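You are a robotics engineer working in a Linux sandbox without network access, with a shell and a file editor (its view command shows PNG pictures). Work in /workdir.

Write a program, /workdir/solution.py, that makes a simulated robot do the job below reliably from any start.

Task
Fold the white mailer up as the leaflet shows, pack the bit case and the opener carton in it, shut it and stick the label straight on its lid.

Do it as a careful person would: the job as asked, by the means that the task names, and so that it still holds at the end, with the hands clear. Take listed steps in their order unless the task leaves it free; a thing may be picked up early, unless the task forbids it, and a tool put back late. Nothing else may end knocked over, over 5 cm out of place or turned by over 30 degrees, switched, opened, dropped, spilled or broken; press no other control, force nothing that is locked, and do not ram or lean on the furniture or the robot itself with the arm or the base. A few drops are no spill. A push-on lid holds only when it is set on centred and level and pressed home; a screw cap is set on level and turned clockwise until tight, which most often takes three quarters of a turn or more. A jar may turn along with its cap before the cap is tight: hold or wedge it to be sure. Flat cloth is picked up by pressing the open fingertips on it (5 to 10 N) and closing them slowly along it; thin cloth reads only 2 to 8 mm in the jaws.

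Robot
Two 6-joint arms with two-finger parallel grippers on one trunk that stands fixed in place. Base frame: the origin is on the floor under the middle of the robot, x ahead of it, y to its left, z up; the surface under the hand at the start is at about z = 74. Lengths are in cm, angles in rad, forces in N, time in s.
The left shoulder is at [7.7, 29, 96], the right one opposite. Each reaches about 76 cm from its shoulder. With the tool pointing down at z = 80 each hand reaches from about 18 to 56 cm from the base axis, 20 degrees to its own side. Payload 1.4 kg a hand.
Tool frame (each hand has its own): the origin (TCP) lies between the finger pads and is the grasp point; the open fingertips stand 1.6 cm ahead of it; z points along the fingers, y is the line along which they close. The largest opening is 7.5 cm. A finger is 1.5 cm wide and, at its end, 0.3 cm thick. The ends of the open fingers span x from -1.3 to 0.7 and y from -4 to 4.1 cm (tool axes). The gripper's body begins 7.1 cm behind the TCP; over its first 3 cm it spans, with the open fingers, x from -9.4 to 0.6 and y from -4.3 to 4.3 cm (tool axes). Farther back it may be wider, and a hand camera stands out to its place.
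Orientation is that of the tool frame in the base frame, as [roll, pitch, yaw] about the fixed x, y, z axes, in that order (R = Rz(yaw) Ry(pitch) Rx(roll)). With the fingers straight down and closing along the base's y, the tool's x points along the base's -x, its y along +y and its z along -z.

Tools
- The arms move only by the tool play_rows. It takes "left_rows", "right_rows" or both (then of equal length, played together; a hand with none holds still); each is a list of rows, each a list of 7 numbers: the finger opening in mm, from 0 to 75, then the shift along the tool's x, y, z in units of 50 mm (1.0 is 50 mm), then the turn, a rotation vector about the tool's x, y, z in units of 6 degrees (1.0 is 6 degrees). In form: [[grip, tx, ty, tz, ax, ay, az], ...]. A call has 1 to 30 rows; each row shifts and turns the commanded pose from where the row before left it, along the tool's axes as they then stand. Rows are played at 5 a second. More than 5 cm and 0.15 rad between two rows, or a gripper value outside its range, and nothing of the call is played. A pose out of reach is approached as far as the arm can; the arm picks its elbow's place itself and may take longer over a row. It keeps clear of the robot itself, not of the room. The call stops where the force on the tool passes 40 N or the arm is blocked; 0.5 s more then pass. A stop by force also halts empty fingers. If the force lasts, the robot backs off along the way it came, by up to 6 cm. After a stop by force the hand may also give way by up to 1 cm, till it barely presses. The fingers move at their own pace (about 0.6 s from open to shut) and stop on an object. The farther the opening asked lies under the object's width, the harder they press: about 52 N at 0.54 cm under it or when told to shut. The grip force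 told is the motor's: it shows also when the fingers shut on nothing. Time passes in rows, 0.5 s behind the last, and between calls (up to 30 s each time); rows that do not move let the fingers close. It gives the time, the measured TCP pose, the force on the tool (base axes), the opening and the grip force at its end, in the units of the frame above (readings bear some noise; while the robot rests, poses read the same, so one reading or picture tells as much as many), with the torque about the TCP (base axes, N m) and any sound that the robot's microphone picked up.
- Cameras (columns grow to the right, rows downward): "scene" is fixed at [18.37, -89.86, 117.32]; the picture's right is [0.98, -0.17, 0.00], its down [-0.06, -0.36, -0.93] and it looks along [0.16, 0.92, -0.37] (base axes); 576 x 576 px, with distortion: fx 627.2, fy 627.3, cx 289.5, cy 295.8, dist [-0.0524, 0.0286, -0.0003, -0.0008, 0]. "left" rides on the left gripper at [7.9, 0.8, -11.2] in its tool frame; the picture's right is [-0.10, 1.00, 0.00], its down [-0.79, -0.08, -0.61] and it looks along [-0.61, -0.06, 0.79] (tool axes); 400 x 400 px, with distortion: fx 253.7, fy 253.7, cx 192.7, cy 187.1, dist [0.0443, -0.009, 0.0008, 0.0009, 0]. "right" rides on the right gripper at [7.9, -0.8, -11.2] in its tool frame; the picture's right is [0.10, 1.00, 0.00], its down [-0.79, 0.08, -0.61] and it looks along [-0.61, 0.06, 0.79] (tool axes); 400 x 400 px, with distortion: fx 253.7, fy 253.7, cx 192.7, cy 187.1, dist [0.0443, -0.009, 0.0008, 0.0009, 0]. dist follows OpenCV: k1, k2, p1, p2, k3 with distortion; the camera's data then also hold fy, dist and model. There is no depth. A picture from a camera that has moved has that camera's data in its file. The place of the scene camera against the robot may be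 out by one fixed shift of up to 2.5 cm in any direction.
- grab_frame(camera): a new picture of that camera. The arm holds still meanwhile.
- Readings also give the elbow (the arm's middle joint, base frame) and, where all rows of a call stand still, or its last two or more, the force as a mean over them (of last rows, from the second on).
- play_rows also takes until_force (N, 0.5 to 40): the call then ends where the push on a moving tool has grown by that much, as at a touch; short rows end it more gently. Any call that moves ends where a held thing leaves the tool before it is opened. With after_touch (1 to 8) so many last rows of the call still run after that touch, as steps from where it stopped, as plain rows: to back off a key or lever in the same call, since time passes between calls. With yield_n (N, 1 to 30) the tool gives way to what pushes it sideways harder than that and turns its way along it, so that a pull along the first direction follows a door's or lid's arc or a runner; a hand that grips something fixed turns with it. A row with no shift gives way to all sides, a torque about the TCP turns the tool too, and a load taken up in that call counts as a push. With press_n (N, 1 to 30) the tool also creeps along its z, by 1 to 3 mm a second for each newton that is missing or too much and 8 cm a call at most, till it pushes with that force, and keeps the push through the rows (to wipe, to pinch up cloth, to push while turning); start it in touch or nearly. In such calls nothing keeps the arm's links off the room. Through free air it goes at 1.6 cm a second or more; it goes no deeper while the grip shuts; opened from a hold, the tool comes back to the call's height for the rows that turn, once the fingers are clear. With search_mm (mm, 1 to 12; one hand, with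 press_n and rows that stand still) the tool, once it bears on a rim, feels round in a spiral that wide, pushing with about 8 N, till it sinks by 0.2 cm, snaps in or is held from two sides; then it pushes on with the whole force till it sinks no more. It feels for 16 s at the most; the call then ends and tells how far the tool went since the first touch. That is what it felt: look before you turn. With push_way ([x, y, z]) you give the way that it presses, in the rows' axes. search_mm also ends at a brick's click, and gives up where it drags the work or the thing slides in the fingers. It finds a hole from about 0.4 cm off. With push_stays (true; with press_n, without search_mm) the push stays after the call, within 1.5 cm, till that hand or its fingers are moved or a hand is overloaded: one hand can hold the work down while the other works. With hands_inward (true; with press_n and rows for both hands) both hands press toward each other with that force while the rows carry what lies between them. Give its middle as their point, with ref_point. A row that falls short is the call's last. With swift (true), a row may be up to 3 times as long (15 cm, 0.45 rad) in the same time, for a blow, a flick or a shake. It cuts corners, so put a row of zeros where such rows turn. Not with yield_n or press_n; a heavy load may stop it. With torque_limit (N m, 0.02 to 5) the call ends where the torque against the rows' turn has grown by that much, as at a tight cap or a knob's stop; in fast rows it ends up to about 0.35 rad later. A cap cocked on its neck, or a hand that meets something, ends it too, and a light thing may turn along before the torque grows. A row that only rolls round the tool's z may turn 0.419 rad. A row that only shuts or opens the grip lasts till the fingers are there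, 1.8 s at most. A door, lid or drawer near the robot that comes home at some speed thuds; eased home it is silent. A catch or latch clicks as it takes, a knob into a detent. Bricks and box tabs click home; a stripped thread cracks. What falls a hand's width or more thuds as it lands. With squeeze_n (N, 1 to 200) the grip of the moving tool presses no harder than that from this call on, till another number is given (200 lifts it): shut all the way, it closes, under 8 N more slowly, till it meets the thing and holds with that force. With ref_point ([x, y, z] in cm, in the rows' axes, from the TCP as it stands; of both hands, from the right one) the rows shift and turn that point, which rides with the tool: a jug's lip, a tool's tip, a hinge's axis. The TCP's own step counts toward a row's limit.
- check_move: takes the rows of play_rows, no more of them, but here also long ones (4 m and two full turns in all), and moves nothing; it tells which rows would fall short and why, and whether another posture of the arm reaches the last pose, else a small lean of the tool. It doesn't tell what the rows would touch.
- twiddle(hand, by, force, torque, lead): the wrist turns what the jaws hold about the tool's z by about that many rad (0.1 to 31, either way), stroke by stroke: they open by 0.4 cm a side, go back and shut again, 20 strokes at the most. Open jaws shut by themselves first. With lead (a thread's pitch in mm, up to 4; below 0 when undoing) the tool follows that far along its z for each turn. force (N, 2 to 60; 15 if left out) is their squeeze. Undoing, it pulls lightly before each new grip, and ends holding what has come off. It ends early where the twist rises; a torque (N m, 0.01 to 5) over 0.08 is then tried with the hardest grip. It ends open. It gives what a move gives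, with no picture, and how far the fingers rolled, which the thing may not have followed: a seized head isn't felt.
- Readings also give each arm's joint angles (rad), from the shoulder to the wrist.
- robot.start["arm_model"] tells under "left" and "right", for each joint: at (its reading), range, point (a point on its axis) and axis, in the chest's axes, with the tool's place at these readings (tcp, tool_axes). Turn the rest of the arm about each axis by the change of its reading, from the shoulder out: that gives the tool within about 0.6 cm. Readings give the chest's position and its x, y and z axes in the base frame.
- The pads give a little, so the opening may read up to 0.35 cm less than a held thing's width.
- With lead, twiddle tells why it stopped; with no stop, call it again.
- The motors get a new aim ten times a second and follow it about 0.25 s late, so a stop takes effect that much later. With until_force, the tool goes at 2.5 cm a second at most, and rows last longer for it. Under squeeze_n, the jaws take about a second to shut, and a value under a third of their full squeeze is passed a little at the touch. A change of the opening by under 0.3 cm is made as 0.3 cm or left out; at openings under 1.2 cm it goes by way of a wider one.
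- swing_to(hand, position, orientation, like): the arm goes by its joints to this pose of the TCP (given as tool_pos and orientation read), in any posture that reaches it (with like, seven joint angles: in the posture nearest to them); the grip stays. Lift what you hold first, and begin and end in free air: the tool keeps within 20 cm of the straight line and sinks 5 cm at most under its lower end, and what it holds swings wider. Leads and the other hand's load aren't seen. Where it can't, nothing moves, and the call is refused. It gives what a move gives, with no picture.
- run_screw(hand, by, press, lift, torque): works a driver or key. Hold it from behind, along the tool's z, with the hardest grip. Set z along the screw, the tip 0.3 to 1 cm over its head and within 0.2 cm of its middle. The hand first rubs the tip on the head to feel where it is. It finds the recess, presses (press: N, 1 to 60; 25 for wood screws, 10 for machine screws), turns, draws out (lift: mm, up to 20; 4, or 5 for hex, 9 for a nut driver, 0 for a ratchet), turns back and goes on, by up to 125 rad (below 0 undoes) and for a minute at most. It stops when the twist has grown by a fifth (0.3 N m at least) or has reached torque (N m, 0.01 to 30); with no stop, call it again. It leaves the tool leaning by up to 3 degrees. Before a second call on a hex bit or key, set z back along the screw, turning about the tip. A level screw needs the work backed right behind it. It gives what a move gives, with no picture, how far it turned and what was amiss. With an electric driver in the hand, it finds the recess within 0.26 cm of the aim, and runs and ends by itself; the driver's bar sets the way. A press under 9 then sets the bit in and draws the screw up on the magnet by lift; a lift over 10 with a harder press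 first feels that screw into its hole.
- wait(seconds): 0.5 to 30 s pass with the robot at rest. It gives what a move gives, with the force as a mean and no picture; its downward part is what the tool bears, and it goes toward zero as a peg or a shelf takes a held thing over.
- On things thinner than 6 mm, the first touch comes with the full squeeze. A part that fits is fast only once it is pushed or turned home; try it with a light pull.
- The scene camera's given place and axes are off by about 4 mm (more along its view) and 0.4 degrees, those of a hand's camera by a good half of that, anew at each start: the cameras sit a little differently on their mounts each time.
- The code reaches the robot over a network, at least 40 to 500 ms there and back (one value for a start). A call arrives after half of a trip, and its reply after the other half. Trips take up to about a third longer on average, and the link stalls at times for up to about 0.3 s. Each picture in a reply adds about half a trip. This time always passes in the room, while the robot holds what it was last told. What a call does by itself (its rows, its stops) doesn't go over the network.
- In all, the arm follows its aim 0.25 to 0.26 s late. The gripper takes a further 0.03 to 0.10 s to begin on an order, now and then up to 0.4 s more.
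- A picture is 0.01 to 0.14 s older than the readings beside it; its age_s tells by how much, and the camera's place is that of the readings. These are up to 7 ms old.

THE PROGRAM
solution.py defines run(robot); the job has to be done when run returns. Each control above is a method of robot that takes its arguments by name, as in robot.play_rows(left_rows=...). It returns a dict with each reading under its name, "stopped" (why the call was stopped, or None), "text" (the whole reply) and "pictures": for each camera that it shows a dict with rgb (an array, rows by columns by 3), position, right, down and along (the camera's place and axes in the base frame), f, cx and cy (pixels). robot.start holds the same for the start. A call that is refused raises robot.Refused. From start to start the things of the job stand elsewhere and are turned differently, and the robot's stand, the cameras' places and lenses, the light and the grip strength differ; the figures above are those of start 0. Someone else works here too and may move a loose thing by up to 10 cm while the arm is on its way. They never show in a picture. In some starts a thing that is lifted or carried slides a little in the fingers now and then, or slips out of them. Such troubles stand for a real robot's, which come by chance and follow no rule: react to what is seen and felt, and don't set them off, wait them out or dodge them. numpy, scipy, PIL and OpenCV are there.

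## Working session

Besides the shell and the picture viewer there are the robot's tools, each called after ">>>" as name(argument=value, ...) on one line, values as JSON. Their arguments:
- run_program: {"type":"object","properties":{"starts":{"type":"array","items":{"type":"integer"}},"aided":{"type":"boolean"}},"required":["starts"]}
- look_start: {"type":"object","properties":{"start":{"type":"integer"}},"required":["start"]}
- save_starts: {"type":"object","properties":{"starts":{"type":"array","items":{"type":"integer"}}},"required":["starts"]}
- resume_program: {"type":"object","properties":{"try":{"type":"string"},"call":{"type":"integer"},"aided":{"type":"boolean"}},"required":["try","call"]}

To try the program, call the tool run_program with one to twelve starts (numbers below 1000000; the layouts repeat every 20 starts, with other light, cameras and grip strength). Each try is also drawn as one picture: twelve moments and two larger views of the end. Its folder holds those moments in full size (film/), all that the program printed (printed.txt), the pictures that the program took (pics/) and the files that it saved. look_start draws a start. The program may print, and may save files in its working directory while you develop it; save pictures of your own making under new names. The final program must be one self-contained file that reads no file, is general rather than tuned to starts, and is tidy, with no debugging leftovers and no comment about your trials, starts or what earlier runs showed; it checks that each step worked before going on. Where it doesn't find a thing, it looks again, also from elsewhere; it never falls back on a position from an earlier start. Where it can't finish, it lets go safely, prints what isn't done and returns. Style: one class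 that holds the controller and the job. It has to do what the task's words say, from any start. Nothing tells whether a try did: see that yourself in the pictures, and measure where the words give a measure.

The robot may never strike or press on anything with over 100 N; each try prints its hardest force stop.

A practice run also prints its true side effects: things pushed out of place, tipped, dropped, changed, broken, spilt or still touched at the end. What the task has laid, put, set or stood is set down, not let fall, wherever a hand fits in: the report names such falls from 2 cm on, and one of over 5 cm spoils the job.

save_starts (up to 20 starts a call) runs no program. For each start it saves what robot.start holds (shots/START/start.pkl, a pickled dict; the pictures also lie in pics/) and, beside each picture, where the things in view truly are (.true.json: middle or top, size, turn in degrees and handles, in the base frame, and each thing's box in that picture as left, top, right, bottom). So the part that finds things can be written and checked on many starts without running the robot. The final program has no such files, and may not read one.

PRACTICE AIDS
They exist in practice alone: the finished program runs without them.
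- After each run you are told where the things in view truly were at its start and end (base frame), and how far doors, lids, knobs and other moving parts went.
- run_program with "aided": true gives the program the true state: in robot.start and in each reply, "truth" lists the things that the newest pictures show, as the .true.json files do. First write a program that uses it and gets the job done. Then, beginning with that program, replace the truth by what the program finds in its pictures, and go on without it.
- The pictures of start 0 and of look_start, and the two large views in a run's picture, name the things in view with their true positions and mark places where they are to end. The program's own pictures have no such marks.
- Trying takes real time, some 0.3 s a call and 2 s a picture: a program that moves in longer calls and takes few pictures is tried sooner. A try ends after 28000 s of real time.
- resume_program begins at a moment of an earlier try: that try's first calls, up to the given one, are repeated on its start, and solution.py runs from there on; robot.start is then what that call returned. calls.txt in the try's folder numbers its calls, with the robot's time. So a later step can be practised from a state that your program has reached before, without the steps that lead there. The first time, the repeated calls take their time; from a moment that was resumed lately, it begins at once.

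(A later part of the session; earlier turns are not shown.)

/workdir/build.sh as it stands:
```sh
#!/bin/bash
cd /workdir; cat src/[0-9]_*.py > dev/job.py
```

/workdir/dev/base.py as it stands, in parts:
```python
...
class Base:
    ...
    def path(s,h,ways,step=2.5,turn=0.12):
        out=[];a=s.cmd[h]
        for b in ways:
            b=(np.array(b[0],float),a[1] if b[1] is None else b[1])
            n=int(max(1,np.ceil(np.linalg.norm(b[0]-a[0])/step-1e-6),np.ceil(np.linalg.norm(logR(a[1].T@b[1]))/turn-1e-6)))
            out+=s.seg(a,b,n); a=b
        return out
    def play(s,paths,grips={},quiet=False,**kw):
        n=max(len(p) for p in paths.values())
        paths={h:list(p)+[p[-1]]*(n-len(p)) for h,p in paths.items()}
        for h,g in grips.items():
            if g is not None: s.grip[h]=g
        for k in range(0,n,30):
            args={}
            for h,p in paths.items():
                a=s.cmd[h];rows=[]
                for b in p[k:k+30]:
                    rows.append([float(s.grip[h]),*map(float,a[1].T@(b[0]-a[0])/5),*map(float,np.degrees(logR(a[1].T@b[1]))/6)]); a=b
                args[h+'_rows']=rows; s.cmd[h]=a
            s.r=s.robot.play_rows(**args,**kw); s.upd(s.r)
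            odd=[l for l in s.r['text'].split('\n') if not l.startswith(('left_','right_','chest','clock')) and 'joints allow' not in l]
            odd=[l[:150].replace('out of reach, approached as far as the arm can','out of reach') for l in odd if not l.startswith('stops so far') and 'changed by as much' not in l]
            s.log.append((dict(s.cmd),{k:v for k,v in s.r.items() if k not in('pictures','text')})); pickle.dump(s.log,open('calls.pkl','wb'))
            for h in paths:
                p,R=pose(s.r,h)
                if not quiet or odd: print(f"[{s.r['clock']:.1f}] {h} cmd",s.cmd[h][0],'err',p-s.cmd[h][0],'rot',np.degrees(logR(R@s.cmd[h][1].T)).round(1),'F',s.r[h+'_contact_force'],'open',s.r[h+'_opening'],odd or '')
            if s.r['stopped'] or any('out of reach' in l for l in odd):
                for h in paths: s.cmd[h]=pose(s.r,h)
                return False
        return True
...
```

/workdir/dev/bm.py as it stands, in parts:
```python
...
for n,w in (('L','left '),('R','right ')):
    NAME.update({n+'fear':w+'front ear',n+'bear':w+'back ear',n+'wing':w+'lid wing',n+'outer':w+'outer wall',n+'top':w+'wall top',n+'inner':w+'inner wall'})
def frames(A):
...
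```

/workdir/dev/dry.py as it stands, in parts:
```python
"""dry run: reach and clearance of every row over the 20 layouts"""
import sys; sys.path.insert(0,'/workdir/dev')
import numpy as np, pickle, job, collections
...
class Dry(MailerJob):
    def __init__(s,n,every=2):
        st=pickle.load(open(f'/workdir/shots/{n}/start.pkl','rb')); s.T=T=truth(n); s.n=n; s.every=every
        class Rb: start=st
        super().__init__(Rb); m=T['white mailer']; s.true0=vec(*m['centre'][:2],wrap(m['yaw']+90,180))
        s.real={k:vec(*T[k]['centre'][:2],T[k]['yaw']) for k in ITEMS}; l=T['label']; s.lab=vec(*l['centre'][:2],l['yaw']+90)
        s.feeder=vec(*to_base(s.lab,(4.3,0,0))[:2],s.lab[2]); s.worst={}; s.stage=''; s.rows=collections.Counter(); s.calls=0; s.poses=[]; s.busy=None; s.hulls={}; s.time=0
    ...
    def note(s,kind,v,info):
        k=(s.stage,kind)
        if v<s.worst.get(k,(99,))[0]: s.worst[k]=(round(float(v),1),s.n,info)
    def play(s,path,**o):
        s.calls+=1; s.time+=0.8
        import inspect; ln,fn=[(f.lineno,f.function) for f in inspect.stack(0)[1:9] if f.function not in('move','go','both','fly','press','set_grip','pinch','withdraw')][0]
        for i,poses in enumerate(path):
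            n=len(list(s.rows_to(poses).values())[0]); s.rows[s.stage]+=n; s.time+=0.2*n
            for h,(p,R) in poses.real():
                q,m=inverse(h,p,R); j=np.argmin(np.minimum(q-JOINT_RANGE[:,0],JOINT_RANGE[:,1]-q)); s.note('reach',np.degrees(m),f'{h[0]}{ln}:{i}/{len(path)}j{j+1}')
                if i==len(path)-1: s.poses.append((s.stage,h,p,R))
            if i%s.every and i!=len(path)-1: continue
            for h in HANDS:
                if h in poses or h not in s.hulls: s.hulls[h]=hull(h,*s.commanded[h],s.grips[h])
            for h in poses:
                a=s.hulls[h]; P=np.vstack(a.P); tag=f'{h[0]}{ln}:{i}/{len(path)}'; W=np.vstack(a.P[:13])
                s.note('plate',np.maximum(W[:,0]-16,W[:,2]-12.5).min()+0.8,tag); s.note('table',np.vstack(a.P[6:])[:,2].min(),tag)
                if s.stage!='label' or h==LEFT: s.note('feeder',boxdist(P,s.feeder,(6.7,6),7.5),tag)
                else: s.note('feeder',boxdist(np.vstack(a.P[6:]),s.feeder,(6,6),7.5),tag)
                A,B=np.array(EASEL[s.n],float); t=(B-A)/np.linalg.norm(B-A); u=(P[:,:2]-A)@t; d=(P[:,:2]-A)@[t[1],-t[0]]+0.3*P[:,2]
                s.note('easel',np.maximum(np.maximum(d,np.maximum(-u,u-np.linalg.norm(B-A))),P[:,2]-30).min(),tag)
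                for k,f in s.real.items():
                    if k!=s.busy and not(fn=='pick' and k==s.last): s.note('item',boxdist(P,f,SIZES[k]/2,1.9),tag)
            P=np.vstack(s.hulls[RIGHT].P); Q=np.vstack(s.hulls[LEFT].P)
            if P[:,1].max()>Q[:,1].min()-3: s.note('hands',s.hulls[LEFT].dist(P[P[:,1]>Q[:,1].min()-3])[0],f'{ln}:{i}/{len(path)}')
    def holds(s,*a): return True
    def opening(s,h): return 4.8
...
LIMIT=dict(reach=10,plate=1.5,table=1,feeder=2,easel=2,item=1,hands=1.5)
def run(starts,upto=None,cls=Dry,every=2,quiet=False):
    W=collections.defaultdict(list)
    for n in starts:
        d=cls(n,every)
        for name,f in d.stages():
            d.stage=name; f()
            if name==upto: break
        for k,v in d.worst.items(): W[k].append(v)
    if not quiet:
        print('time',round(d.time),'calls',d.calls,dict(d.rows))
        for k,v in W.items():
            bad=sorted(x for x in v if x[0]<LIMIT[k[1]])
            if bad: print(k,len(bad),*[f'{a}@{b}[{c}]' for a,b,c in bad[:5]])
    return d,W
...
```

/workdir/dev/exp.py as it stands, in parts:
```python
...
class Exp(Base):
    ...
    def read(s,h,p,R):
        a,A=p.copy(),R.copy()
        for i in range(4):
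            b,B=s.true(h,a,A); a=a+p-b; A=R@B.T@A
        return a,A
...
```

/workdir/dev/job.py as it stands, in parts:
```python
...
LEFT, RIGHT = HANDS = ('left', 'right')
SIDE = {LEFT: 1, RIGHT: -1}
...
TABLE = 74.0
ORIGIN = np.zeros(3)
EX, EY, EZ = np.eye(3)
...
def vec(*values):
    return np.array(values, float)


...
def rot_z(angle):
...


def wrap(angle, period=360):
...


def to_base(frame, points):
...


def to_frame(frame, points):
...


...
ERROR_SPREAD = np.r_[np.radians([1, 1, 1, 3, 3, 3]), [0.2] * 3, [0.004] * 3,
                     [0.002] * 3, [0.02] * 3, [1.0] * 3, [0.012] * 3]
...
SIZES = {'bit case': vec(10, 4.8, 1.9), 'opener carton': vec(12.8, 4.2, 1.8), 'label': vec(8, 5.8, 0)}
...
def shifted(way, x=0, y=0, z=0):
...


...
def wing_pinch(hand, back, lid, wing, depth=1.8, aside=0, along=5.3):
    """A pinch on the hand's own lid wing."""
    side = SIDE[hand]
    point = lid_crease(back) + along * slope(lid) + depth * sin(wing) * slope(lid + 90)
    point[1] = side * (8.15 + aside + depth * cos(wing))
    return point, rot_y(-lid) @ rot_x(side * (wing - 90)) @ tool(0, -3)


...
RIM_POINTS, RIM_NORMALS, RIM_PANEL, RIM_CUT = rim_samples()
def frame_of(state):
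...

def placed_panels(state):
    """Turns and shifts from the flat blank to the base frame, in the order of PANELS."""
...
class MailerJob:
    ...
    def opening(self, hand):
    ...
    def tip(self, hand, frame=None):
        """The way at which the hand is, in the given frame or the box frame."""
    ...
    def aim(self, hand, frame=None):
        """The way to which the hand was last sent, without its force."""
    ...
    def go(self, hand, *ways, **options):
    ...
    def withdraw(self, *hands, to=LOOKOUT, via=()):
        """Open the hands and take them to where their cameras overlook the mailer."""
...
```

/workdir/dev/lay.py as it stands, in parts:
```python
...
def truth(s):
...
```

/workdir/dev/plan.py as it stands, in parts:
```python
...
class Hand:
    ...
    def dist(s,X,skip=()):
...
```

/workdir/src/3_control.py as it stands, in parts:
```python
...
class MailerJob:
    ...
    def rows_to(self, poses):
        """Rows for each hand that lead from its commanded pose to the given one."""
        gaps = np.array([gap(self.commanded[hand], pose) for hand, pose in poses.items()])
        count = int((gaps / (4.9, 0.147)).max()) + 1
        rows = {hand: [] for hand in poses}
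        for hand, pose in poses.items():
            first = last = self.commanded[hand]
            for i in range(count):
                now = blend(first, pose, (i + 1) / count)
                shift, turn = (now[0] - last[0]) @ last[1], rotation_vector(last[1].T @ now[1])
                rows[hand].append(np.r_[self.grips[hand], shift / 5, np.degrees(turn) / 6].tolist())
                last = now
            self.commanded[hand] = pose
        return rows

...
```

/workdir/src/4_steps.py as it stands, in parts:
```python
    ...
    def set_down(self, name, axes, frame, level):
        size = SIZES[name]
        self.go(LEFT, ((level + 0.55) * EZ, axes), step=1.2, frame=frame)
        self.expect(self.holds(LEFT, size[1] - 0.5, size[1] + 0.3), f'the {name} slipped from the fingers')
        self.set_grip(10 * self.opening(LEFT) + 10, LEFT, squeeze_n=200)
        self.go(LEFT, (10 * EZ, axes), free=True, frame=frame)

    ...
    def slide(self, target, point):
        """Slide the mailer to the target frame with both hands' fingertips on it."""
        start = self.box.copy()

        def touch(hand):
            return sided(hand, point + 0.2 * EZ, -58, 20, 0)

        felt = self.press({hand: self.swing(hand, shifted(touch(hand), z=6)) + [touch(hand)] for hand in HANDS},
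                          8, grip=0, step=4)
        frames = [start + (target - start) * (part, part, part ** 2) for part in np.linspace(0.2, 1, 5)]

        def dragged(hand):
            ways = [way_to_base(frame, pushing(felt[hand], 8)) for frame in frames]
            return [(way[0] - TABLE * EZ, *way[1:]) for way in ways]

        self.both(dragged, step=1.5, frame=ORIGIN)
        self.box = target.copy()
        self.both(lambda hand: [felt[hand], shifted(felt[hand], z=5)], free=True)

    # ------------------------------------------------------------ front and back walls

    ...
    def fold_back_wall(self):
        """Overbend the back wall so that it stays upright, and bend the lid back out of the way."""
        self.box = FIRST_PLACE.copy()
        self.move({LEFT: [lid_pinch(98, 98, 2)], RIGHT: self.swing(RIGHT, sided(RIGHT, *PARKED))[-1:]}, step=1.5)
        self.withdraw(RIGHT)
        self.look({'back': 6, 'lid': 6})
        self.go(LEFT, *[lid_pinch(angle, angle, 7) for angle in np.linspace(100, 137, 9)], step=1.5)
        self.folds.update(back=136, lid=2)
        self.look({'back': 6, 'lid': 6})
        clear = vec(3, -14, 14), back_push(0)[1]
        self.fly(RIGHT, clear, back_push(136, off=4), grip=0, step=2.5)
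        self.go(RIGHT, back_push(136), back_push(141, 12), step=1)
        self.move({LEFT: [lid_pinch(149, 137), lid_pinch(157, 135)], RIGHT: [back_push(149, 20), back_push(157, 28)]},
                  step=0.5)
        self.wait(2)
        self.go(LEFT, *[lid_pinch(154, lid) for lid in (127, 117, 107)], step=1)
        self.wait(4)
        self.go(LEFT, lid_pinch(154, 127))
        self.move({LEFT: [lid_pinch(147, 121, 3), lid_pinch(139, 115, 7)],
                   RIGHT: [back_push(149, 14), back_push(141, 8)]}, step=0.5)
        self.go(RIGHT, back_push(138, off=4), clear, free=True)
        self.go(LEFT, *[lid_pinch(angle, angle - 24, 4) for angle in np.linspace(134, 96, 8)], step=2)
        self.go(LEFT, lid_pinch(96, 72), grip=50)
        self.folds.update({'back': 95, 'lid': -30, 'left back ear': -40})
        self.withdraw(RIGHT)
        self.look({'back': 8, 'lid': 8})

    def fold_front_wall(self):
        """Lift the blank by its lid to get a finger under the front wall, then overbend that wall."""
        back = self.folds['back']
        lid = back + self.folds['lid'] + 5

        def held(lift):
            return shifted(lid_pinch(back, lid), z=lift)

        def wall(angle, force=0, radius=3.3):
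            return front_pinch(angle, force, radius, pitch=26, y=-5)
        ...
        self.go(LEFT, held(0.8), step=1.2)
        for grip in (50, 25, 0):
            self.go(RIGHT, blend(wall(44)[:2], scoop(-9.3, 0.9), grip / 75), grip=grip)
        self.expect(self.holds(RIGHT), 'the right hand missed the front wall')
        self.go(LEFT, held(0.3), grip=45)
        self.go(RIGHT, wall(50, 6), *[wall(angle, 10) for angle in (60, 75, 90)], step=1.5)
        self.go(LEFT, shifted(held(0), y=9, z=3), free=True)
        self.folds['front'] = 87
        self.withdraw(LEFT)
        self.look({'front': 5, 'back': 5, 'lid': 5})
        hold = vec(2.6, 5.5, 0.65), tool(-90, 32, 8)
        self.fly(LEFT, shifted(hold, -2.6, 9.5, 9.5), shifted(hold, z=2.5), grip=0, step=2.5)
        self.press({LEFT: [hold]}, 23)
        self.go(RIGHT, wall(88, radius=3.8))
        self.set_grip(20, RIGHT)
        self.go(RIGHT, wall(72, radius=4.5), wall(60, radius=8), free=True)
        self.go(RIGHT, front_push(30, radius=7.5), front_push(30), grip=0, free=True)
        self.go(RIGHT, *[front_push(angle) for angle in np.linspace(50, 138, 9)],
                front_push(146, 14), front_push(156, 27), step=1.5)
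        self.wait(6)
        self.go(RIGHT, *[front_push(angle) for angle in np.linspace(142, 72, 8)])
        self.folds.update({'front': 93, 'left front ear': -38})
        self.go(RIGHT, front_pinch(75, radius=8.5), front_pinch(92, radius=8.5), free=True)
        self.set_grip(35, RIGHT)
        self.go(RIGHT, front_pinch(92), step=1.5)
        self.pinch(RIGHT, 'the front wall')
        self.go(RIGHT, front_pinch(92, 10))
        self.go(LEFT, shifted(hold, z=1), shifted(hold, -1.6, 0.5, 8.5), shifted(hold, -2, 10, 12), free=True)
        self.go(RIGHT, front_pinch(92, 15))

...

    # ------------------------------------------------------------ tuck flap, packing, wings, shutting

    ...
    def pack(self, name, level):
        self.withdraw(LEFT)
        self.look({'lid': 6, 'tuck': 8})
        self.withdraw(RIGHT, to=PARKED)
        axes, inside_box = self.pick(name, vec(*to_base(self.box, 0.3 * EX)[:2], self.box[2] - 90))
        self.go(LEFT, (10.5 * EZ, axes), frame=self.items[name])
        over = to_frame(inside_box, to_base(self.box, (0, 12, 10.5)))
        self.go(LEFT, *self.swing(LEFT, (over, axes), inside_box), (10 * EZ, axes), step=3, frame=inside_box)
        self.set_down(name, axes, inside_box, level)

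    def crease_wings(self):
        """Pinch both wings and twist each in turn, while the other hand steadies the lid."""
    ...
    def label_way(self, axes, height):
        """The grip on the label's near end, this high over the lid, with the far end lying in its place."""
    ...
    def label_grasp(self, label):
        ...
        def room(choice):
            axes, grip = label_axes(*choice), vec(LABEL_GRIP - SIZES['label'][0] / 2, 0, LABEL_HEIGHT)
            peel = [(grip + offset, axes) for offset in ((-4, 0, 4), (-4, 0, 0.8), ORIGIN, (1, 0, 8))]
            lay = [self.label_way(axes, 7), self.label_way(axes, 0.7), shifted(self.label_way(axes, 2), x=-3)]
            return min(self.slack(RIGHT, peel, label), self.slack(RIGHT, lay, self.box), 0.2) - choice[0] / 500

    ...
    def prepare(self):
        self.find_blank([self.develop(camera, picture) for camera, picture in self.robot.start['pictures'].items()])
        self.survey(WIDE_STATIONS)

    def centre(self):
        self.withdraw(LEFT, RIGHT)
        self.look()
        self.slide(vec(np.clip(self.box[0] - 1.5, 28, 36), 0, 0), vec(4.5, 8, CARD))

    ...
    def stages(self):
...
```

```bash
cd /workdir && python3 - <<'E'
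p='dev/dry.py'; s=open(p).read()
s=s.replace("poses.real()","poses.items()")
s=s.replace("""                for k,f in s.real.items():""","""                if s.swung and s.boxcheck and s.stage not in('prepare','clear','centre','survey'):
                    T,S=placed_panels(dict(s.folds,x=s.box[0],y=s.box[1],yaw=s.box[2])); X=np.einsum('nij,nj->ni',T[RIM_PANEL],RIM_POINTS)+S[RIM_PANEL]-TABLE*EZ
                    dd=a.dist(X[X[:,2]>0.4] if (X[:,2]>0.4).any() else X[:1]-99); s.note(f'box{h[0]}{ln}',dd[0],tag+dd[1])
                for k,f in s.real.items():""")
s=s.replace("    def holds(s,*a): return True","""        s.swung=False
    swung=False; boxcheck=len(sys.argv)>3
    def swing(s,*a,**k): s.swung=True; return super().swing(*a,**k)
    def holds(s,*a): return True""")
s=s.replace("x[0]<LIMIT[k[1]]","x[0]<LIMIT.get(k[1],1.5)")
open(p,'w').write(s)
E
cd tmp;  (python3 ../dev/dry.py "range(0,20,2)" x b > s1.txt & python3 ../dev/dry.py "range(1,20,2)" x b > s2.txt; wait; cat s1.txt s2.txt | cut -c1-100 | grep -v "'back', 'reach\|'front', 'pl\|'shut', 'hands\|'left', 'reach\|'prepare', 'reach" | sort | awk '!s[$1$2]++')
```

```text
('back', 'boxl1066') 10 -0.7@11[l1066:16/18fin] -0.7@15[l1066:16/18fin] -0.7@19[l1066:16/18fin] -0.6
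('carton', 'boxl1261') 10 -0.6@0[l1261:2/8fin] -0.6@2[l1261:2/8fin] -0.6@4[l1261:2/8fin] -0.6@6[l126
('carton', 'boxl1267') 10 -0.2@0[l1267:10/20tip] -0.2@10[l1267:10/20tip] -0.2@16[l1267:10/20tip] -0.
('case', 'boxl1267') 6 0.8@12[l1267:22/29body] 0.9@0[l1267:14/21body] 0.9@6[l1267:14/21body] 1.0@16[
('case', 'boxl969') 1 1.0@8[l969:2/12fin]
('centre', 'plate') 1 -0.7@1[r1011:1/2]
('centre', 'reach') 1 2.7@19[r1387:13/14j4]
('front', 'boxl1120') 10 1.3@0[l1120:8/9body] 1.3@2[l1120:8/9body] 1.3@4[l1120:8/9body] 1.3@6[l1120:
('label', 'boxr1374') 5 1.3@4[r1374:4/22tip] 1.3@8[r1374:2/24tip] 1.4@6[r1374:4/22tip] 1.4@12[r1374:
('label', 'hands') 1 1.4@16[1374:6/22]
('label', 'plate') 1 1.1@0[r1356:0/6]
('label', 'reach') 10 0.1@9[r1373:1/2j6] 6.2@13[r1373:1/2j6] 6.2@15[r1373:1/2j6] 6.2@19[r1358:17/18j
('left', 'item') 1 0.7@11[l1176:15/16]
('right', 'feeder') 1 1.3@14[r1176:15/16]
('survey', 'hands') 10 0.9@0[59:0/10] 0.9@2[59:0/10] 0.9@4[59:0/10] 0.9@6[59:0/10] 0.9@8[59:0/10]
('swap', 'boxl1217') 10 1.2@0[l1217:12/13tip] 1.2@2[l1217:12/13tip] 1.2@4[l1217:12/13tip] 1.2@6[l121
('wings', 'boxl1395') 10 -0.6@0[l1395:2/8fin] -0.6@2[l1395:2/8fin] -0.6@4[l1395:2/8fin] -0.6@8[l1395
('wings', 'feeder') 1 1.2@12[r1309:0/3]
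('wings', 'reach') 10 9.3@0[l1290:3/6j3] 9.3@2[l1290:3/6j3] 9.3@4[l1290:3/6j3] 9.3@6[l1290:3/6j3] 9.
time 615 calls 259 {'prepare': 52, 'clear': 118, 'centre': 43, 'survey': 76, 'wing': 57, 'lid': 84, 
time 617 calls 259 {'prepare': 54, 'clear': 110, 'centre': 40, 'survey': 78, 'wing': 57, 'lid': 84, 
```

```bash
cd /workdir && python3 - <<'E'
p='src/4_steps.py'; s=open(p).read()
s=s.replace("to_base(self.box, (0, 12, 10.5)))","to_base(self.box, (-1, 18, 10.5)))")
s=s.replace("""        self.set_down(name, axes, inside_box, level)
""","""        self.set_down(name, axes, inside_box, level)
        self.go(LEFT, (over, axes), step=4, free=True, frame=inside_box)
""")
s=s.replace("shifted(self.label_way(axes, 2), x=-3)]","shifted(self.label_way(axes, 1.2), x=-3, z=4)]")
s=s.replace("[felt[hand], shifted(felt[hand], z=5)]","[felt[hand], shifted(felt[hand], z=2), shifted(felt[hand], y=3 * SIDE[hand], z=7)]")
s=s.replace("""        self.withdraw(LEFT, RIGHT)
        self.look()
        self.slide(""","""        self.withdraw(LEFT)
        self.look()
        self.slide(""")
open(p,'w').write(s)
E
./build.sh
cat > dev/dbg.py <<'E'
"""development harness: logging, checkpoints, truth for look()"""
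import sys,os,re,pickle,inspect,builtins,traceback,time,copy
sys.path.insert(0,'/workdir/dev')
import job
from job import *
np.set_printoptions(suppress=True,precision=1,linewidth=220)
NAME={'front':'front wall','back':'back wall','lid':'lid','tuck':'tuck flap'}
for h in HANDS: NAME.update({f'{h} {a}':f'{h} {b}' for a,b in (('front ear','front ear'),('back ear','back ear'),('wing','lid wing'),('outer','outer wall'),('top','wall top'),('inner','inner wall'))})
SHORT={k:k.replace('left ','L').replace('right ','R').replace('front ear','fe').replace('back ear','be') for k in NAME}
PLUMB={'move','go','both','fly','press','set_grip','pinch','withdraw','play','g','<lambda>','log_call','clamp','wait','shoot','<dictcomp>','<listcomp>'}
_log=open('log.txt','w')
def log(*a): builtins.print(*a,file=_log,flush=True)
class Count:
    def __init__(s,r): s._r=r; s.n=0; s.start=r.start; s.Refused=r.Refused; s.truth={}; s.fresh=set(); s.upd(r.start); s.clock=0
    def upd(s,r):
        s.clock=r.get('clock',0) or getattr(s,'clock',0); s.fresh=set()
        for t in r.get('truth') or []: k=t['name'].replace('white mailer ',''); s.truth[k]=t; s.fresh.add(k)
    def __getattr__(s,k):
        f=getattr(s._r,k)
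        def g(**kw):
            s.n+=1; r=f(**kw); s.upd(r); return r
        return g
def true_frame(T):
    m=T['white mailer']; yaw=wrap(m['yaw']+90,180); est=[(yaw,1/0.3)]
    return vec(*m['centre'][:2],yaw)
class Dbg(MailerJob):
    use_truth=True
    def __init__(s,robot):
        super().__init__(Count(robot)); s.anchor=None; s.trace=[]; s.stage=''; s.nlook=0; s.shots=[]; s.last={}
    @property
    def aided(s): return bool(s.robot.truth)
    def true_box(s):
        T=s.robot.truth; f=true_frame(T); ys=[f[2]]; w=[1.]
        for k in ('front wall','back wall','left outer wall','right outer wall'):
            if k in s.robot.fresh:
                a=T[k]['axis']; ys.append(f[2]+wrap(np.degrees(np.arctan2(a[1],a[0]))-f[2],90)); w.append(1.)
        f[2]=np.average(ys,weights=w); return f
    def mine(s,f):
        if s.anchor is None: return f
        t,m=s.anchor; return vec(*to_base(m,to_frame(t,(f[0],f[1],TABLE)))[:2],f[2]+m[2]-t[2])
    def true_state(s):
        T=s.robot.truth; st={k:T[v]['now'] for k,v in NAME.items() if v in T}; st.update(zip(('x','y','yaw'),s.mine(s.true_box()))); return st
    def where(s):
        for f in inspect.stack(0)[1:]:
            if f.function not in PLUMB and f.function!='where': return f'{f.function}:{f.lineno}'
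    def report(s):
        if not s.aided: return ''
        st=s.true_state(); b=frame_of(st); out=[f"{SHORT[k]}{'' if NAME[k] in s.robot.fresh else '?'} {st[k]:.0f}" for k in NAME if k in st and abs(st[k]-s.last.get(k,0))>1.5]
        for k in NAME:
            if k in st and abs(st[k]-s.last.get(k,0))>1.5: s.last[k]=st[k]
        d=np.r_[to_frame(s.box,(b[0],b[1],TABLE))[:2],b[2]-s.box[2]]; tilt=s.robot.truth['white mailer']['tilt']
        if np.abs((d-s.last.get('box',ORIGIN))*(1,1,0.2)).max()>0.15 or tilt: out.append(f'box{d}'+(f't{tilt}' if tilt else '')); s.last['box']=d
        return '| '+' '.join(out) if out else ''
    def log_call(s,hands,stop=None):
        r=s.reading; t=f"{s.robot.n} [{r['clock']:.0f}] {s.where()}"
        for h in hands:
            p,R=s.tip(h); a=s.aim(h); t+=f" {h[0].upper()}{p} e{p-a[0]} F{(rot_z(-s.box[2])@r[h+'_contact_force']).round().astype(int)} o{r[h+'_opening']}"
        odd=[l[:130] for l in r['text'].split('\n') if not l.startswith(('left_','right_','chest','clock','stops so far','truth')) and 'joints allow' not in l and 'changed by as much' not in l and l.strip()]
        log(re.sub(r'\[ +','[',re.sub(r'  +',' ',t)),s.report(),*(['!!',stop] if stop else []),*odd)
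        s.trace.append(dict(n=s.robot.n,stage=s.stage,where=s.where(),box=s.box.copy(),tips={h:s.tip(h,ORIGIN) for h in HANDS},open={h:s.opening(h) for h in HANDS},state=s.true_state() if s.aided else None,
            things={k:s.robot.truth[k] for k in SIZES if k in s.robot.fresh},reading={k:v for k,v in r.items() if k not in('pictures','truth','text')}))
    def play(s,path,**o):
        stop=super().play(path,**o); s.log_call(list(path[0]),stop); return stop
    def wait(s,t): super().wait(t); s.log_call([])
    def shoot(s,c):
        shot=super().shoot(c); s.shots.append(shot); s.fresh_truth=getattr(s,'fresh_truth',set())|s.robot.fresh; return shot
    def dump(s,tag,**kw):
        slim=[{k:v for k,v in x.items() if k not in('hue','green','light')} for x in s.shots]; s.shots=[]; s.nlook+=1
        pickle.dump(dict(shots=slim,stage=s.stage,where=s.where(),hues=s.wood_hues,errors=s.errors,truth=s.true_state() if s.aided else None,fresh=s.fresh_truth,things={k:s.robot.truth.get(k) for k in SIZES},anchor=s.anchor,
            tips={h:s.tip(h,ORIGIN) for h in HANDS},open={h:s.opening(h) for h in HANDS},**kw),open(f'{tag}_{s.robot.n:03d}.pkl','wb')); s.fresh_truth=set()
    def survey(s,stations):
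        s.shots=[]; cal=job.calibrate
        def spy(*a):
            out=cal(*a); log('misfits',[m['camera'][0] for m,*_ in a[0]],out[2]); return out
        job.calibrate=spy
        try: super().survey(stations)
        finally: job.calibrate=cal; s.dump('survey',box=s.box.copy())
        if s.aided: s.anchor=(s.true_box(),s.box.copy()); log('anchor',s.anchor)
        for h in HANDS: log(h,np.degrees(s.errors[h][:6]),s.errors[h][6:]/ERROR_SPREAD[6:])
    def find(s,hand,name,near=None):
        s.shots=[]
        try:
            f=super().find(hand,name,near)
            if s.aided and name in s.robot.truth:
                t=s.robot.truth[name]; g=s.mine(vec(*t['centre'][:2],t['yaw']+90*(name=='label'))); log('found',name,f,'error',(f-g)[:2].round(2).tolist(),round(wrap(f[2]-g[2],180),1),'pictures',len(s.shots))
            return f
        finally: s.dump('find',name=name)
    def look(s,spreads=None,**kw):
        s.shots=[]; prior=dict(s.folds,x=s.box[0],y=s.box[1],yaw=s.box[2])
        if s.use_truth:
            for c in (LEFT,RIGHT,'scene'): s.shoot(c)
            st=s.true_state(); s.dump('look',prior=prior,spreads=spreads,kw=kw)
            s.box=frame_of(st); s.folds.update({k:st[k] for k in NAME if k in st})
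        else:
            try: super().look(spreads,**kw)
            finally: s.dump('look',prior=prior,spreads=spreads,kw=kw,result=dict(s.folds,x=s.box[0],y=s.box[1],yaw=s.box[2]))
        log(s.robot.n,'LOOK',s.where(),s.box,{SHORT[k]:round(v) for k,v in s.folds.items() if k in SHORT and abs(v)>1.5})
        if s.aided and not s.use_truth:
            st=s.true_state(); log('   error',s.box-frame_of(st),{SHORT[k]:round(s.folds[k]-st[k]) for k in NAME if k in st and abs(s.folds[k]-st[k])>2.5})
    def save(s,name):
        d={k:v for k,v in s.__dict__.items() if k not in('robot','trace','shots','reading')}
        pickle.dump((d,s.robot.n,s.robot.truth),open(f'ck_{name}.pkl','wb')); pickle.dump(s.trace,open('trace.pkl','wb')); log('==',name,'call',s.robot.n)
    def load(s,run,name):
        d,s.robot.n,s.robot.truth=pickle.load(open(f'/workdir/runs/{run}/ck_{name}.pkl','rb')); s.robot.upd(s.robot.start); s.__dict__.update(d)
def run_stages(robot,resume=None,upto=None,cls=Dbg,**attrs):
    j=cls(robot); S=j.stages(); names=[n for n,_ in S]
    if resume: j.load(*resume); S=S[names.index(resume[1]):]
    j.__dict__.update(attrs)
    try:
        for name,f in S:
            j.stage=name; j.save(name); f()
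            if name==upto: break
        j.save('end')
    except Exception as e:
        log(traceback.format_exc()[-900:]); print('FAILED',j.stage,e); pickle.dump(j.trace,open('trace.pkl','wb'))
        j.shots=[]
        for c in (LEFT,RIGHT,'scene'): j.shoot(c)
        j.dump('fail')
E
cat > solution.py <<'E'
import sys; sys.path.insert(0,'/workdir/dev')
from dbg import run_stages
def run(robot):
    run_stages(robot,upto='survey')
E
cd tmp; python3 ../dev/dry.py "[1,19,9]" x b | cut -c1-100
```

```text
time 625 calls 261 {'prepare': 54, 'clear': 145, 'centre': 43, 'survey': 77, 'wing': 57, 'lid': 84, 
('centre', 'plate') 1 -0.7@1[r1011:1/2]
('back', 'reach') 3 6.1@1[l1075:2/5j3] 6.1@9[l1075:2/5j3] 6.1@19[l1075:2/5j3]
('back', 'boxl1066') 3 -0.7@19[l1066:16/18fin] -0.6@1[l1066:20/21fin] -0.6@9[l1066:18/19fin]
('front', 'plate') 3 1.4@1[r1111:0/1] 1.4@9[r1111:0/1] 1.4@19[r1111:0/1]
('front', 'boxl1120') 3 1.3@1[l1120:8/9body] 1.3@9[l1120:8/9body] 1.3@19[l1120:8/9body]
('left', 'reach') 3 5.6@1[l1160:16/20j3] 5.6@9[l1160:16/20j3] 5.6@19[l1160:16/20j3]
('swap', 'boxl1217') 3 1.2@1[l1217:12/13tip] 1.2@9[l1217:12/13tip] 1.2@19[l1217:12/13tip]
('case', 'boxl969') 1 1.0@19[l969:2/12fin]
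('wings', 'reach') 3 9.3@1[l1291:3/6j3] 9.3@9[l1291:3/6j3] 9.3@19[l1291:3/6j3]
('shut', 'hands') 3 0.6@1[1323:7/8] 0.6@9[1323:7/8] 0.6@19[1323:7/8]
('label', 'reach') 3 0.1@9[r1374:1/2j6] 6.4@1[r1359:17/18j4] 8.4@19[r1374:1/2j6]
('label', 'plate') 1 1.4@9[r1373:6/7]
('label', 'hands') 2 0.9@9[1375:6/24] 1.2@19[1375:6/24]
('label', 'boxr1375') 2 1.3@1[r1375:4/22tip] 1.4@19[r1375:4/24tip]
```

>>> run_program(starts=[1,12,19], aided=true)

```text
start 1: the program ran to its end; ended at 8 s after 11 calls; force stops 0; side effects: none; picture: runs/097_start1/film.png
truly, at the start (base frame, cm): white mailer middle [26.0, -4.1, 74.1], turned -115.0 degrees; bit case middle [33.3, 34.1, 74.9], turned 139.0 degrees; white mailer inside top [26.4, -4.3, 74.3], turned -115.0 degrees; opener carton middle [43.6, 26.9, 74.9], turned 86.0 degrees; label middle [39.2, -40.0, 81.5], turned -74.0 degrees; white mailer left wall top middle [32.9, 10.3, 74.1], turned to 0.0 degrees (shut 90.0, open 0.0); white mailer left inner wall middle [34.4, 13.4, 74.1], turned to 0.0 degrees (shut 90.0, open 0.0); white mailer left outer wall middle [31.4, 7.2, 74.1], turned to -0.0 degrees (shut 90.0, open 0.0); white mailer left front ear middle [23.3, 9.8, 74.1], turned to -0.0 degrees (shut 90.0, open 0.0); white mailer left back ear middle [38.5, 2.5, 74.1], turned to 0.0 degrees (shut 90.0, open 0.0); white mailer right back ear middle [28.7, -18.0, 74.1], turned to 0.0 degrees (shut 90.0, open 0.0); white mailer back wall middle [33.8, -7.8, 74.1], turned to -0.0 degrees (shut 90.0, open 0.0); white mailer right lid wing middle [36.8, -20.9, 74.1], turned to 0.0 degrees (shut 90.0, open 0.0); white mailer right outer wall middle [20.7, -15.4, 74.1], turned to -0.0 degrees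 (shut 90.0, open 0.0); white mailer right wall top middle [19.2, -18.5, 74.1], turned to 0.0 degrees (shut 90.0, open 0.0); white mailer lid middle [41.3, -11.4, 74.1], turned to -0.0 degrees (shut 90.0, open 0.0)
truly, at the end (base frame, cm): white mailer middle [26.0, -4.1, 74.1], turned -115.0 degrees; bit case middle [33.3, 34.1, 74.9], turned 139.0 degrees; white mailer inside top [26.4, -4.3, 74.3], turned -115.0 degrees; opener carton middle [43.6, 26.9, 74.9], turned 86.0 degrees; label middle [39.2, -40.0, 81.5], turned -74.0 degrees; white mailer right wall top middle [19.2, -18.5, 74.1], turned to 0.0 degrees (shut 90.0, open 0.0); white mailer right inner wall middle [17.7, -21.6, 74.1], turned to 0.0 degrees (shut 90.0, open 0.0); white mailer right outer wall middle [20.7, -15.4, 74.1], turned to -0.0 degrees (shut 90.0, open 0.0); white mailer left front ear middle [23.3, 9.8, 74.1], turned to -0.0 degrees (shut 90.0, open 0.0); white mailer right back ear middle [28.7, -18.0, 74.1], turned to 0.0 degrees (shut 90.0, open 0.0); white mailer left wall top middle [32.9, 10.3, 74.1], turned to 0.0 degrees (shut 90.0, open 0.0); white mailer left outer wall middle [31.4, 7.2, 74.1], turned to -0.0 degrees (shut 90.0, open 0.0); white mailer left inner wall middle [34.4, 13.4, 74.1], turned to 0.0 degrees (shut 90.0, open 0.0); white mailer right lid wing middle [36.8, -20.9, 74.1], turned to 0.0 degrees (shut 90.0, open 0.0); white mailer front wall middle [18.4, -0.4, 74.1], turned to 0.0 degrees (shut 90.0, open 0.0); white mailer back wall middle [33.8, -7.8, 74.1], turned to -0.0 degrees (shut 90.0, open 0.0)
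truly, parts that move: white mailer left wall top turns from 90 (shut) to 0 (open) degrees: 0 at the start, 0 to 0 on the way, 0 at the end; white mailer left inner wall turns from 90 (shut) to 0 (open) degrees: 0 at the start, 0 to 0 on the way, 0 at the end; white mailer left outer wall turns from 90 (shut) to 0 (open) degrees: -0 at the start, -0 to -0 on the way, -0 at the end; white mailer left front ear turns from 90 (shut) to 0 (open) degrees: -0 at the start, -0 to -0 on the way, -0 at the end; white mailer left back ear turns from 90 (shut) to 0 (open) degrees: 0 at the start, 0 to 0 on the way, 0 at the end; white mailer right back ear turns from 90 (shut) to 0 (open) degrees: 0 at the start, 0 to 0 on the way, 0 at the end; white mailer back wall turns from 90 (shut) to 0 (open) degrees: -0 at the start, -0 to -0 on the way, -0 at the end; white mailer right lid wing turns from 90 (shut) to 0 (open) degrees: 0 at the start, 0 to 0 on the way, 0 at the end
FAILED prepare a move was stopped (out of reach)

start 12: the program ran to its end; ended at 80 s after 58 calls; force stops 0; side effects: none; picture: runs/097_start12/film.png
truly, at the start (base frame, cm): white mailer middle [38.8, 7.4, 74.1], turned -66.0 degrees; bit case middle [44.0, 38.2, 74.9], turned -105.0 degrees; white mailer inside top [39.2, 7.6, 74.3], turned -66.0 degrees; opener carton middle [55.4, 41.9, 74.9], turned 43.0 degrees; label middle [48.9, -24.9, 81.5], turned -109.0 degrees; white mailer front wall middle [31.1, 3.9, 74.1], turned to 0.0 degrees (shut 90.0, open 0.0); white mailer right front ear middle [35.9, -6.4, 74.1], turned to -0.0 degrees (shut 90.0, open 0.0); white mailer left front ear middle [26.5, 14.3, 74.1], turned to -0.0 degrees (shut 90.0, open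 0.0); white mailer right outer wall middle [44.0, -4.0, 74.1], turned to -0.0 degrees (shut 90.0, open 0.0); white mailer right wall top middle [45.4, -7.2, 74.1], turned to 0.0 degrees (shut 90.0, open 0.0); white mailer right inner wall middle [46.8, -10.3, 74.1], turned to 0.0 degrees (shut 90.0, open 0.0); white mailer left outer wall middle [33.7, 18.8, 74.1], turned to -0.0 degrees (shut 90.0, open 0.0); white mailer back wall middle [46.7, 10.9, 74.1], turned to -0.0 degrees (shut 90.0, open 0.0); white mailer right back ear middle [51.2, 0.5, 74.1], turned to 0.0 degrees (shut 90.0, open 0.0); white mailer left wall top middle [32.3, 22.0, 74.1], turned to 0.0 degrees (shut 90.0, open 0.0); white mailer left inner wall middle [30.8, 25.1, 74.1], turned to 0.0 degrees (shut 90.0, open 0.0)
truly, at the end (base frame, cm): white mailer middle [38.0, 3.4, 74.2], turned -77.0 degrees; bit case middle [44.0, 38.2, 74.9], turned -105.0 degrees; white mailer inside top [38.4, 3.5, 74.3], turned -77.0 degrees; opener carton middle [55.4, 41.9, 74.9], turned 43.0 degrees; label middle [48.9, -24.9, 81.5], turned -109.0 degrees; white mailer left front ear middle [27.3, 12.6, 74.2], turned to 0.0 degrees (shut 90.0, open 0.0); white mailer right front ear middle [32.4, -9.6, 74.2], turned to 0.0 degrees (shut 90.0, open 0.0); white mailer front wall middle [29.7, 1.5, 74.2], turned to 0.0 degrees (shut 90.0, open 0.0); white mailer left outer wall middle [35.2, 15.6, 74.2], turned to 0.0 degrees (shut 90.0, open 0.0); white mailer left wall top middle [34.4, 19.0, 74.2], turned to -0.0 degrees (shut 90.0, open 0.0); white mailer right outer wall middle [40.9, -8.8, 74.2], turned to -0.0 degrees (shut 90.0, open 0.0); white mailer right wall top middle [41.7, -12.2, 74.2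], turned to 0.1 degrees (shut 90.0, open 0.0); white mailer left inner wall middle [33.6, 22.3, 74.2], turned to -0.0 degrees (shut 90.0, open 0.0); white mailer right inner wall middle [42.4, -15.5, 74.2], turned to 0.0 degrees (shut 90.0, open 0.0); white mailer left back ear middle [43.6, 16.4, 74.2], turned to 0.0 degrees (shut 90.0, open 0.0); white mailer back wall middle [46.4, 5.3, 74.2], turned to -0.0 degrees (shut 90.0, open 0.0)
truly, parts that move: white mailer front wall turns from 90 (shut) to 0 (open) degrees: 0 at the start, 0 to 0 on the way, 0 at the end; white mailer right front ear turns from 90 (shut) to 0 (open) degrees: -0 at the start, -0 to -0 on the way, 0 at the end; white mailer left front ear turns from 90 (shut) to 0 (open) degrees: -0 at the start, -0 to -0 on the way, 0 at the end; white mailer right outer wall turns from 90 (shut) to 0 (open) degrees: -0 at the start, -0 to -0 on the way, -0 at the end; white mailer right wall top turns from 90 (shut) to 0 (open) degrees: 0 at the start, 0 to 0.1 on the way, 0.1 at the end; white mailer right inner wall turns from 90 (shut) to 0 (open) degrees: 0 at the start, 0 to 0 on the way, 0 at the end; white mailer left outer wall turns from 90 (shut) to 0 (open) degrees: -0 at the start, -0 to -0 on the way, 0 at the end; white mailer back wall turns from 90 (shut) to 0 (open) degrees: -0 at the start, -0 to -0 on the way, -0 at the end

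start 19: the program ran to its end; ended at 106 s after 80 calls; force stops 0; side effects: none; picture: runs/097_start19/film.png
truly, at the start (base frame, cm): white mailer middle [40.9, -11.5, 74.1], turned -59.0 degrees; bit case middle [45.6, 32.1, 74.9], turned 14.0 degrees; white mailer inside top [41.2, -11.3, 74.3], turned -59.0 degrees; opener carton middle [52.5, 23.3, 74.9], turned -169.0 degrees; label middle [50.0, -42.5, 81.5], turned -65.0 degrees; white mailer left inner wall middle [30.8, 5.1, 74.1], turned to 0.0 degrees (shut 90.0, open 0.0); white mailer left wall top middle [32.6, 2.2, 74.1], turned to 0.0 degrees (shut 90.0, open 0.0); white mailer left outer wall middle [34.4, -0.8, 74.1], turned to -0.0 degrees (shut 90.0, open 0.0); white mailer front wall middle [33.6, -15.9, 74.1], turned to 0.0 degrees (shut 90.0, open 0.0); white mailer left back ear middle [42.2, 2.6, 74.1], turned to 0.0 degrees (shut 90.0, open 0.0); white mailer left front ear middle [27.8, -6.1, 74.1], turned to -0.0 degrees (shut 90.0, open 0.0); white mailer left lid wing middle [49.9, 6.3, 74.1], turned to 0.0 degrees (shut 90.0, open 0.0); white mailer right front ear middle [39.6, -25.6, 74.1], turned to -0.0 degrees (shut 90.0, open 0.0); white mailer right outer wall middle [47.4, -22.2, 74.1], turned to -0.0 degrees (shut 90.0, open 0.0); white mailer back wall middle [48.2, -7.0, 74.1], turned to -0.0 degrees (shut 90.0, open 0.0); white mailer right wall top middle [49.2, -25.1, 74.1], turned to 0.0 degrees (shut 90.0, open 0.0)
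truly, at the end (base frame, cm): white mailer middle [38.2, -4.1, 74.1], turned -75.0 degrees; bit case middle [41.9, 35.0, 74.9], turned 0.0 degrees; white mailer inside top [38.6, -4.0, 74.3], turned -75.0 degrees; opener carton middle [55.5, 43.2, 74.9], turned -179.0 degrees; label middle [50.0, -42.5, 81.5], turned -65.0 degrees; white mailer left front ear middle [27.0, 4.6, 74.2], turned to 0.0 degrees (shut 90.0, open 0.0); white mailer front wall middle [30.0, -6.4, 74.2], turned to 0.0 degrees (shut 90.0, open 0.0); white mailer left wall top middle [33.9, 11.3, 74.2], turned to 0.1 degrees (shut 90.0, open 0.0); white mailer left outer wall middle [34.8, 8.0, 74.2], turned to 0.0 degrees (shut 90.0, open 0.0); white mailer left inner wall middle [33.0, 14.6, 74.2], turned to 0.0 degrees (shut 90.0, open 0.0); white mailer right front ear middle [33.1, -17.3, 74.2], turned to 0.0 degrees (shut 90.0, open 0.0); white mailer right outer wall middle [41.5, -16.1, 74.2], turned to 0.0 degrees (shut 90.0, open 0.0); white mailer left back ear middle [43.3, 9.1, 74.2], turned to 0.0 degrees (shut 90.0, open 0.0); white mailer right wall top middle [42.4, -19.5, 74.2], turned to 0.0 degrees (shut 90.0, open 0.0); white mailer back wall middle [46.4, -1.8, 74.2], turned to 0.0 degrees (shut 90.0, open 0.0); white mailer right inner wall middle [43.4, -22.8, 74.2], turned to 0.0 degrees (shut 90.0, open 0.0)
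truly, parts that move: white mailer left inner wall turns from 90 (shut) to 0 (open) degrees: 0 at the start, 0 to 0 on the way, 0 at the end; white mailer left wall top turns from 90 (shut) to 0 (open) degrees: 0 at the start, 0 to 0.1 on the way, 0.1 at the end; white mailer left outer wall turns from 90 (shut) to 0 (open) degrees: -0 at the start, -0 to -0 on the way, 0 at the end; white mailer front wall turns from 90 (shut) to 0 (open) degrees: 0 at the start, 0 to 0 on the way, 0 at the end; white mailer left back ear turns from 90 (shut) to 0 (open) degrees: 0 at the start, 0 to 0 on the way, 0 at the end; white mailer left front ear turns from 90 (shut) to 0 (open) degrees: -0 at the start, -0 to -0 on the way, 0 at the end; white mailer left lid wing turns from 90 (shut) to 0 (open) degrees: 0 at the start, 0 to 0 on the way, 0 at the end; white mailer right front ear turns from 90 (shut) to 0 (open) degrees: -0 at the start, -0 to -0 on the way, 0 at the end
```

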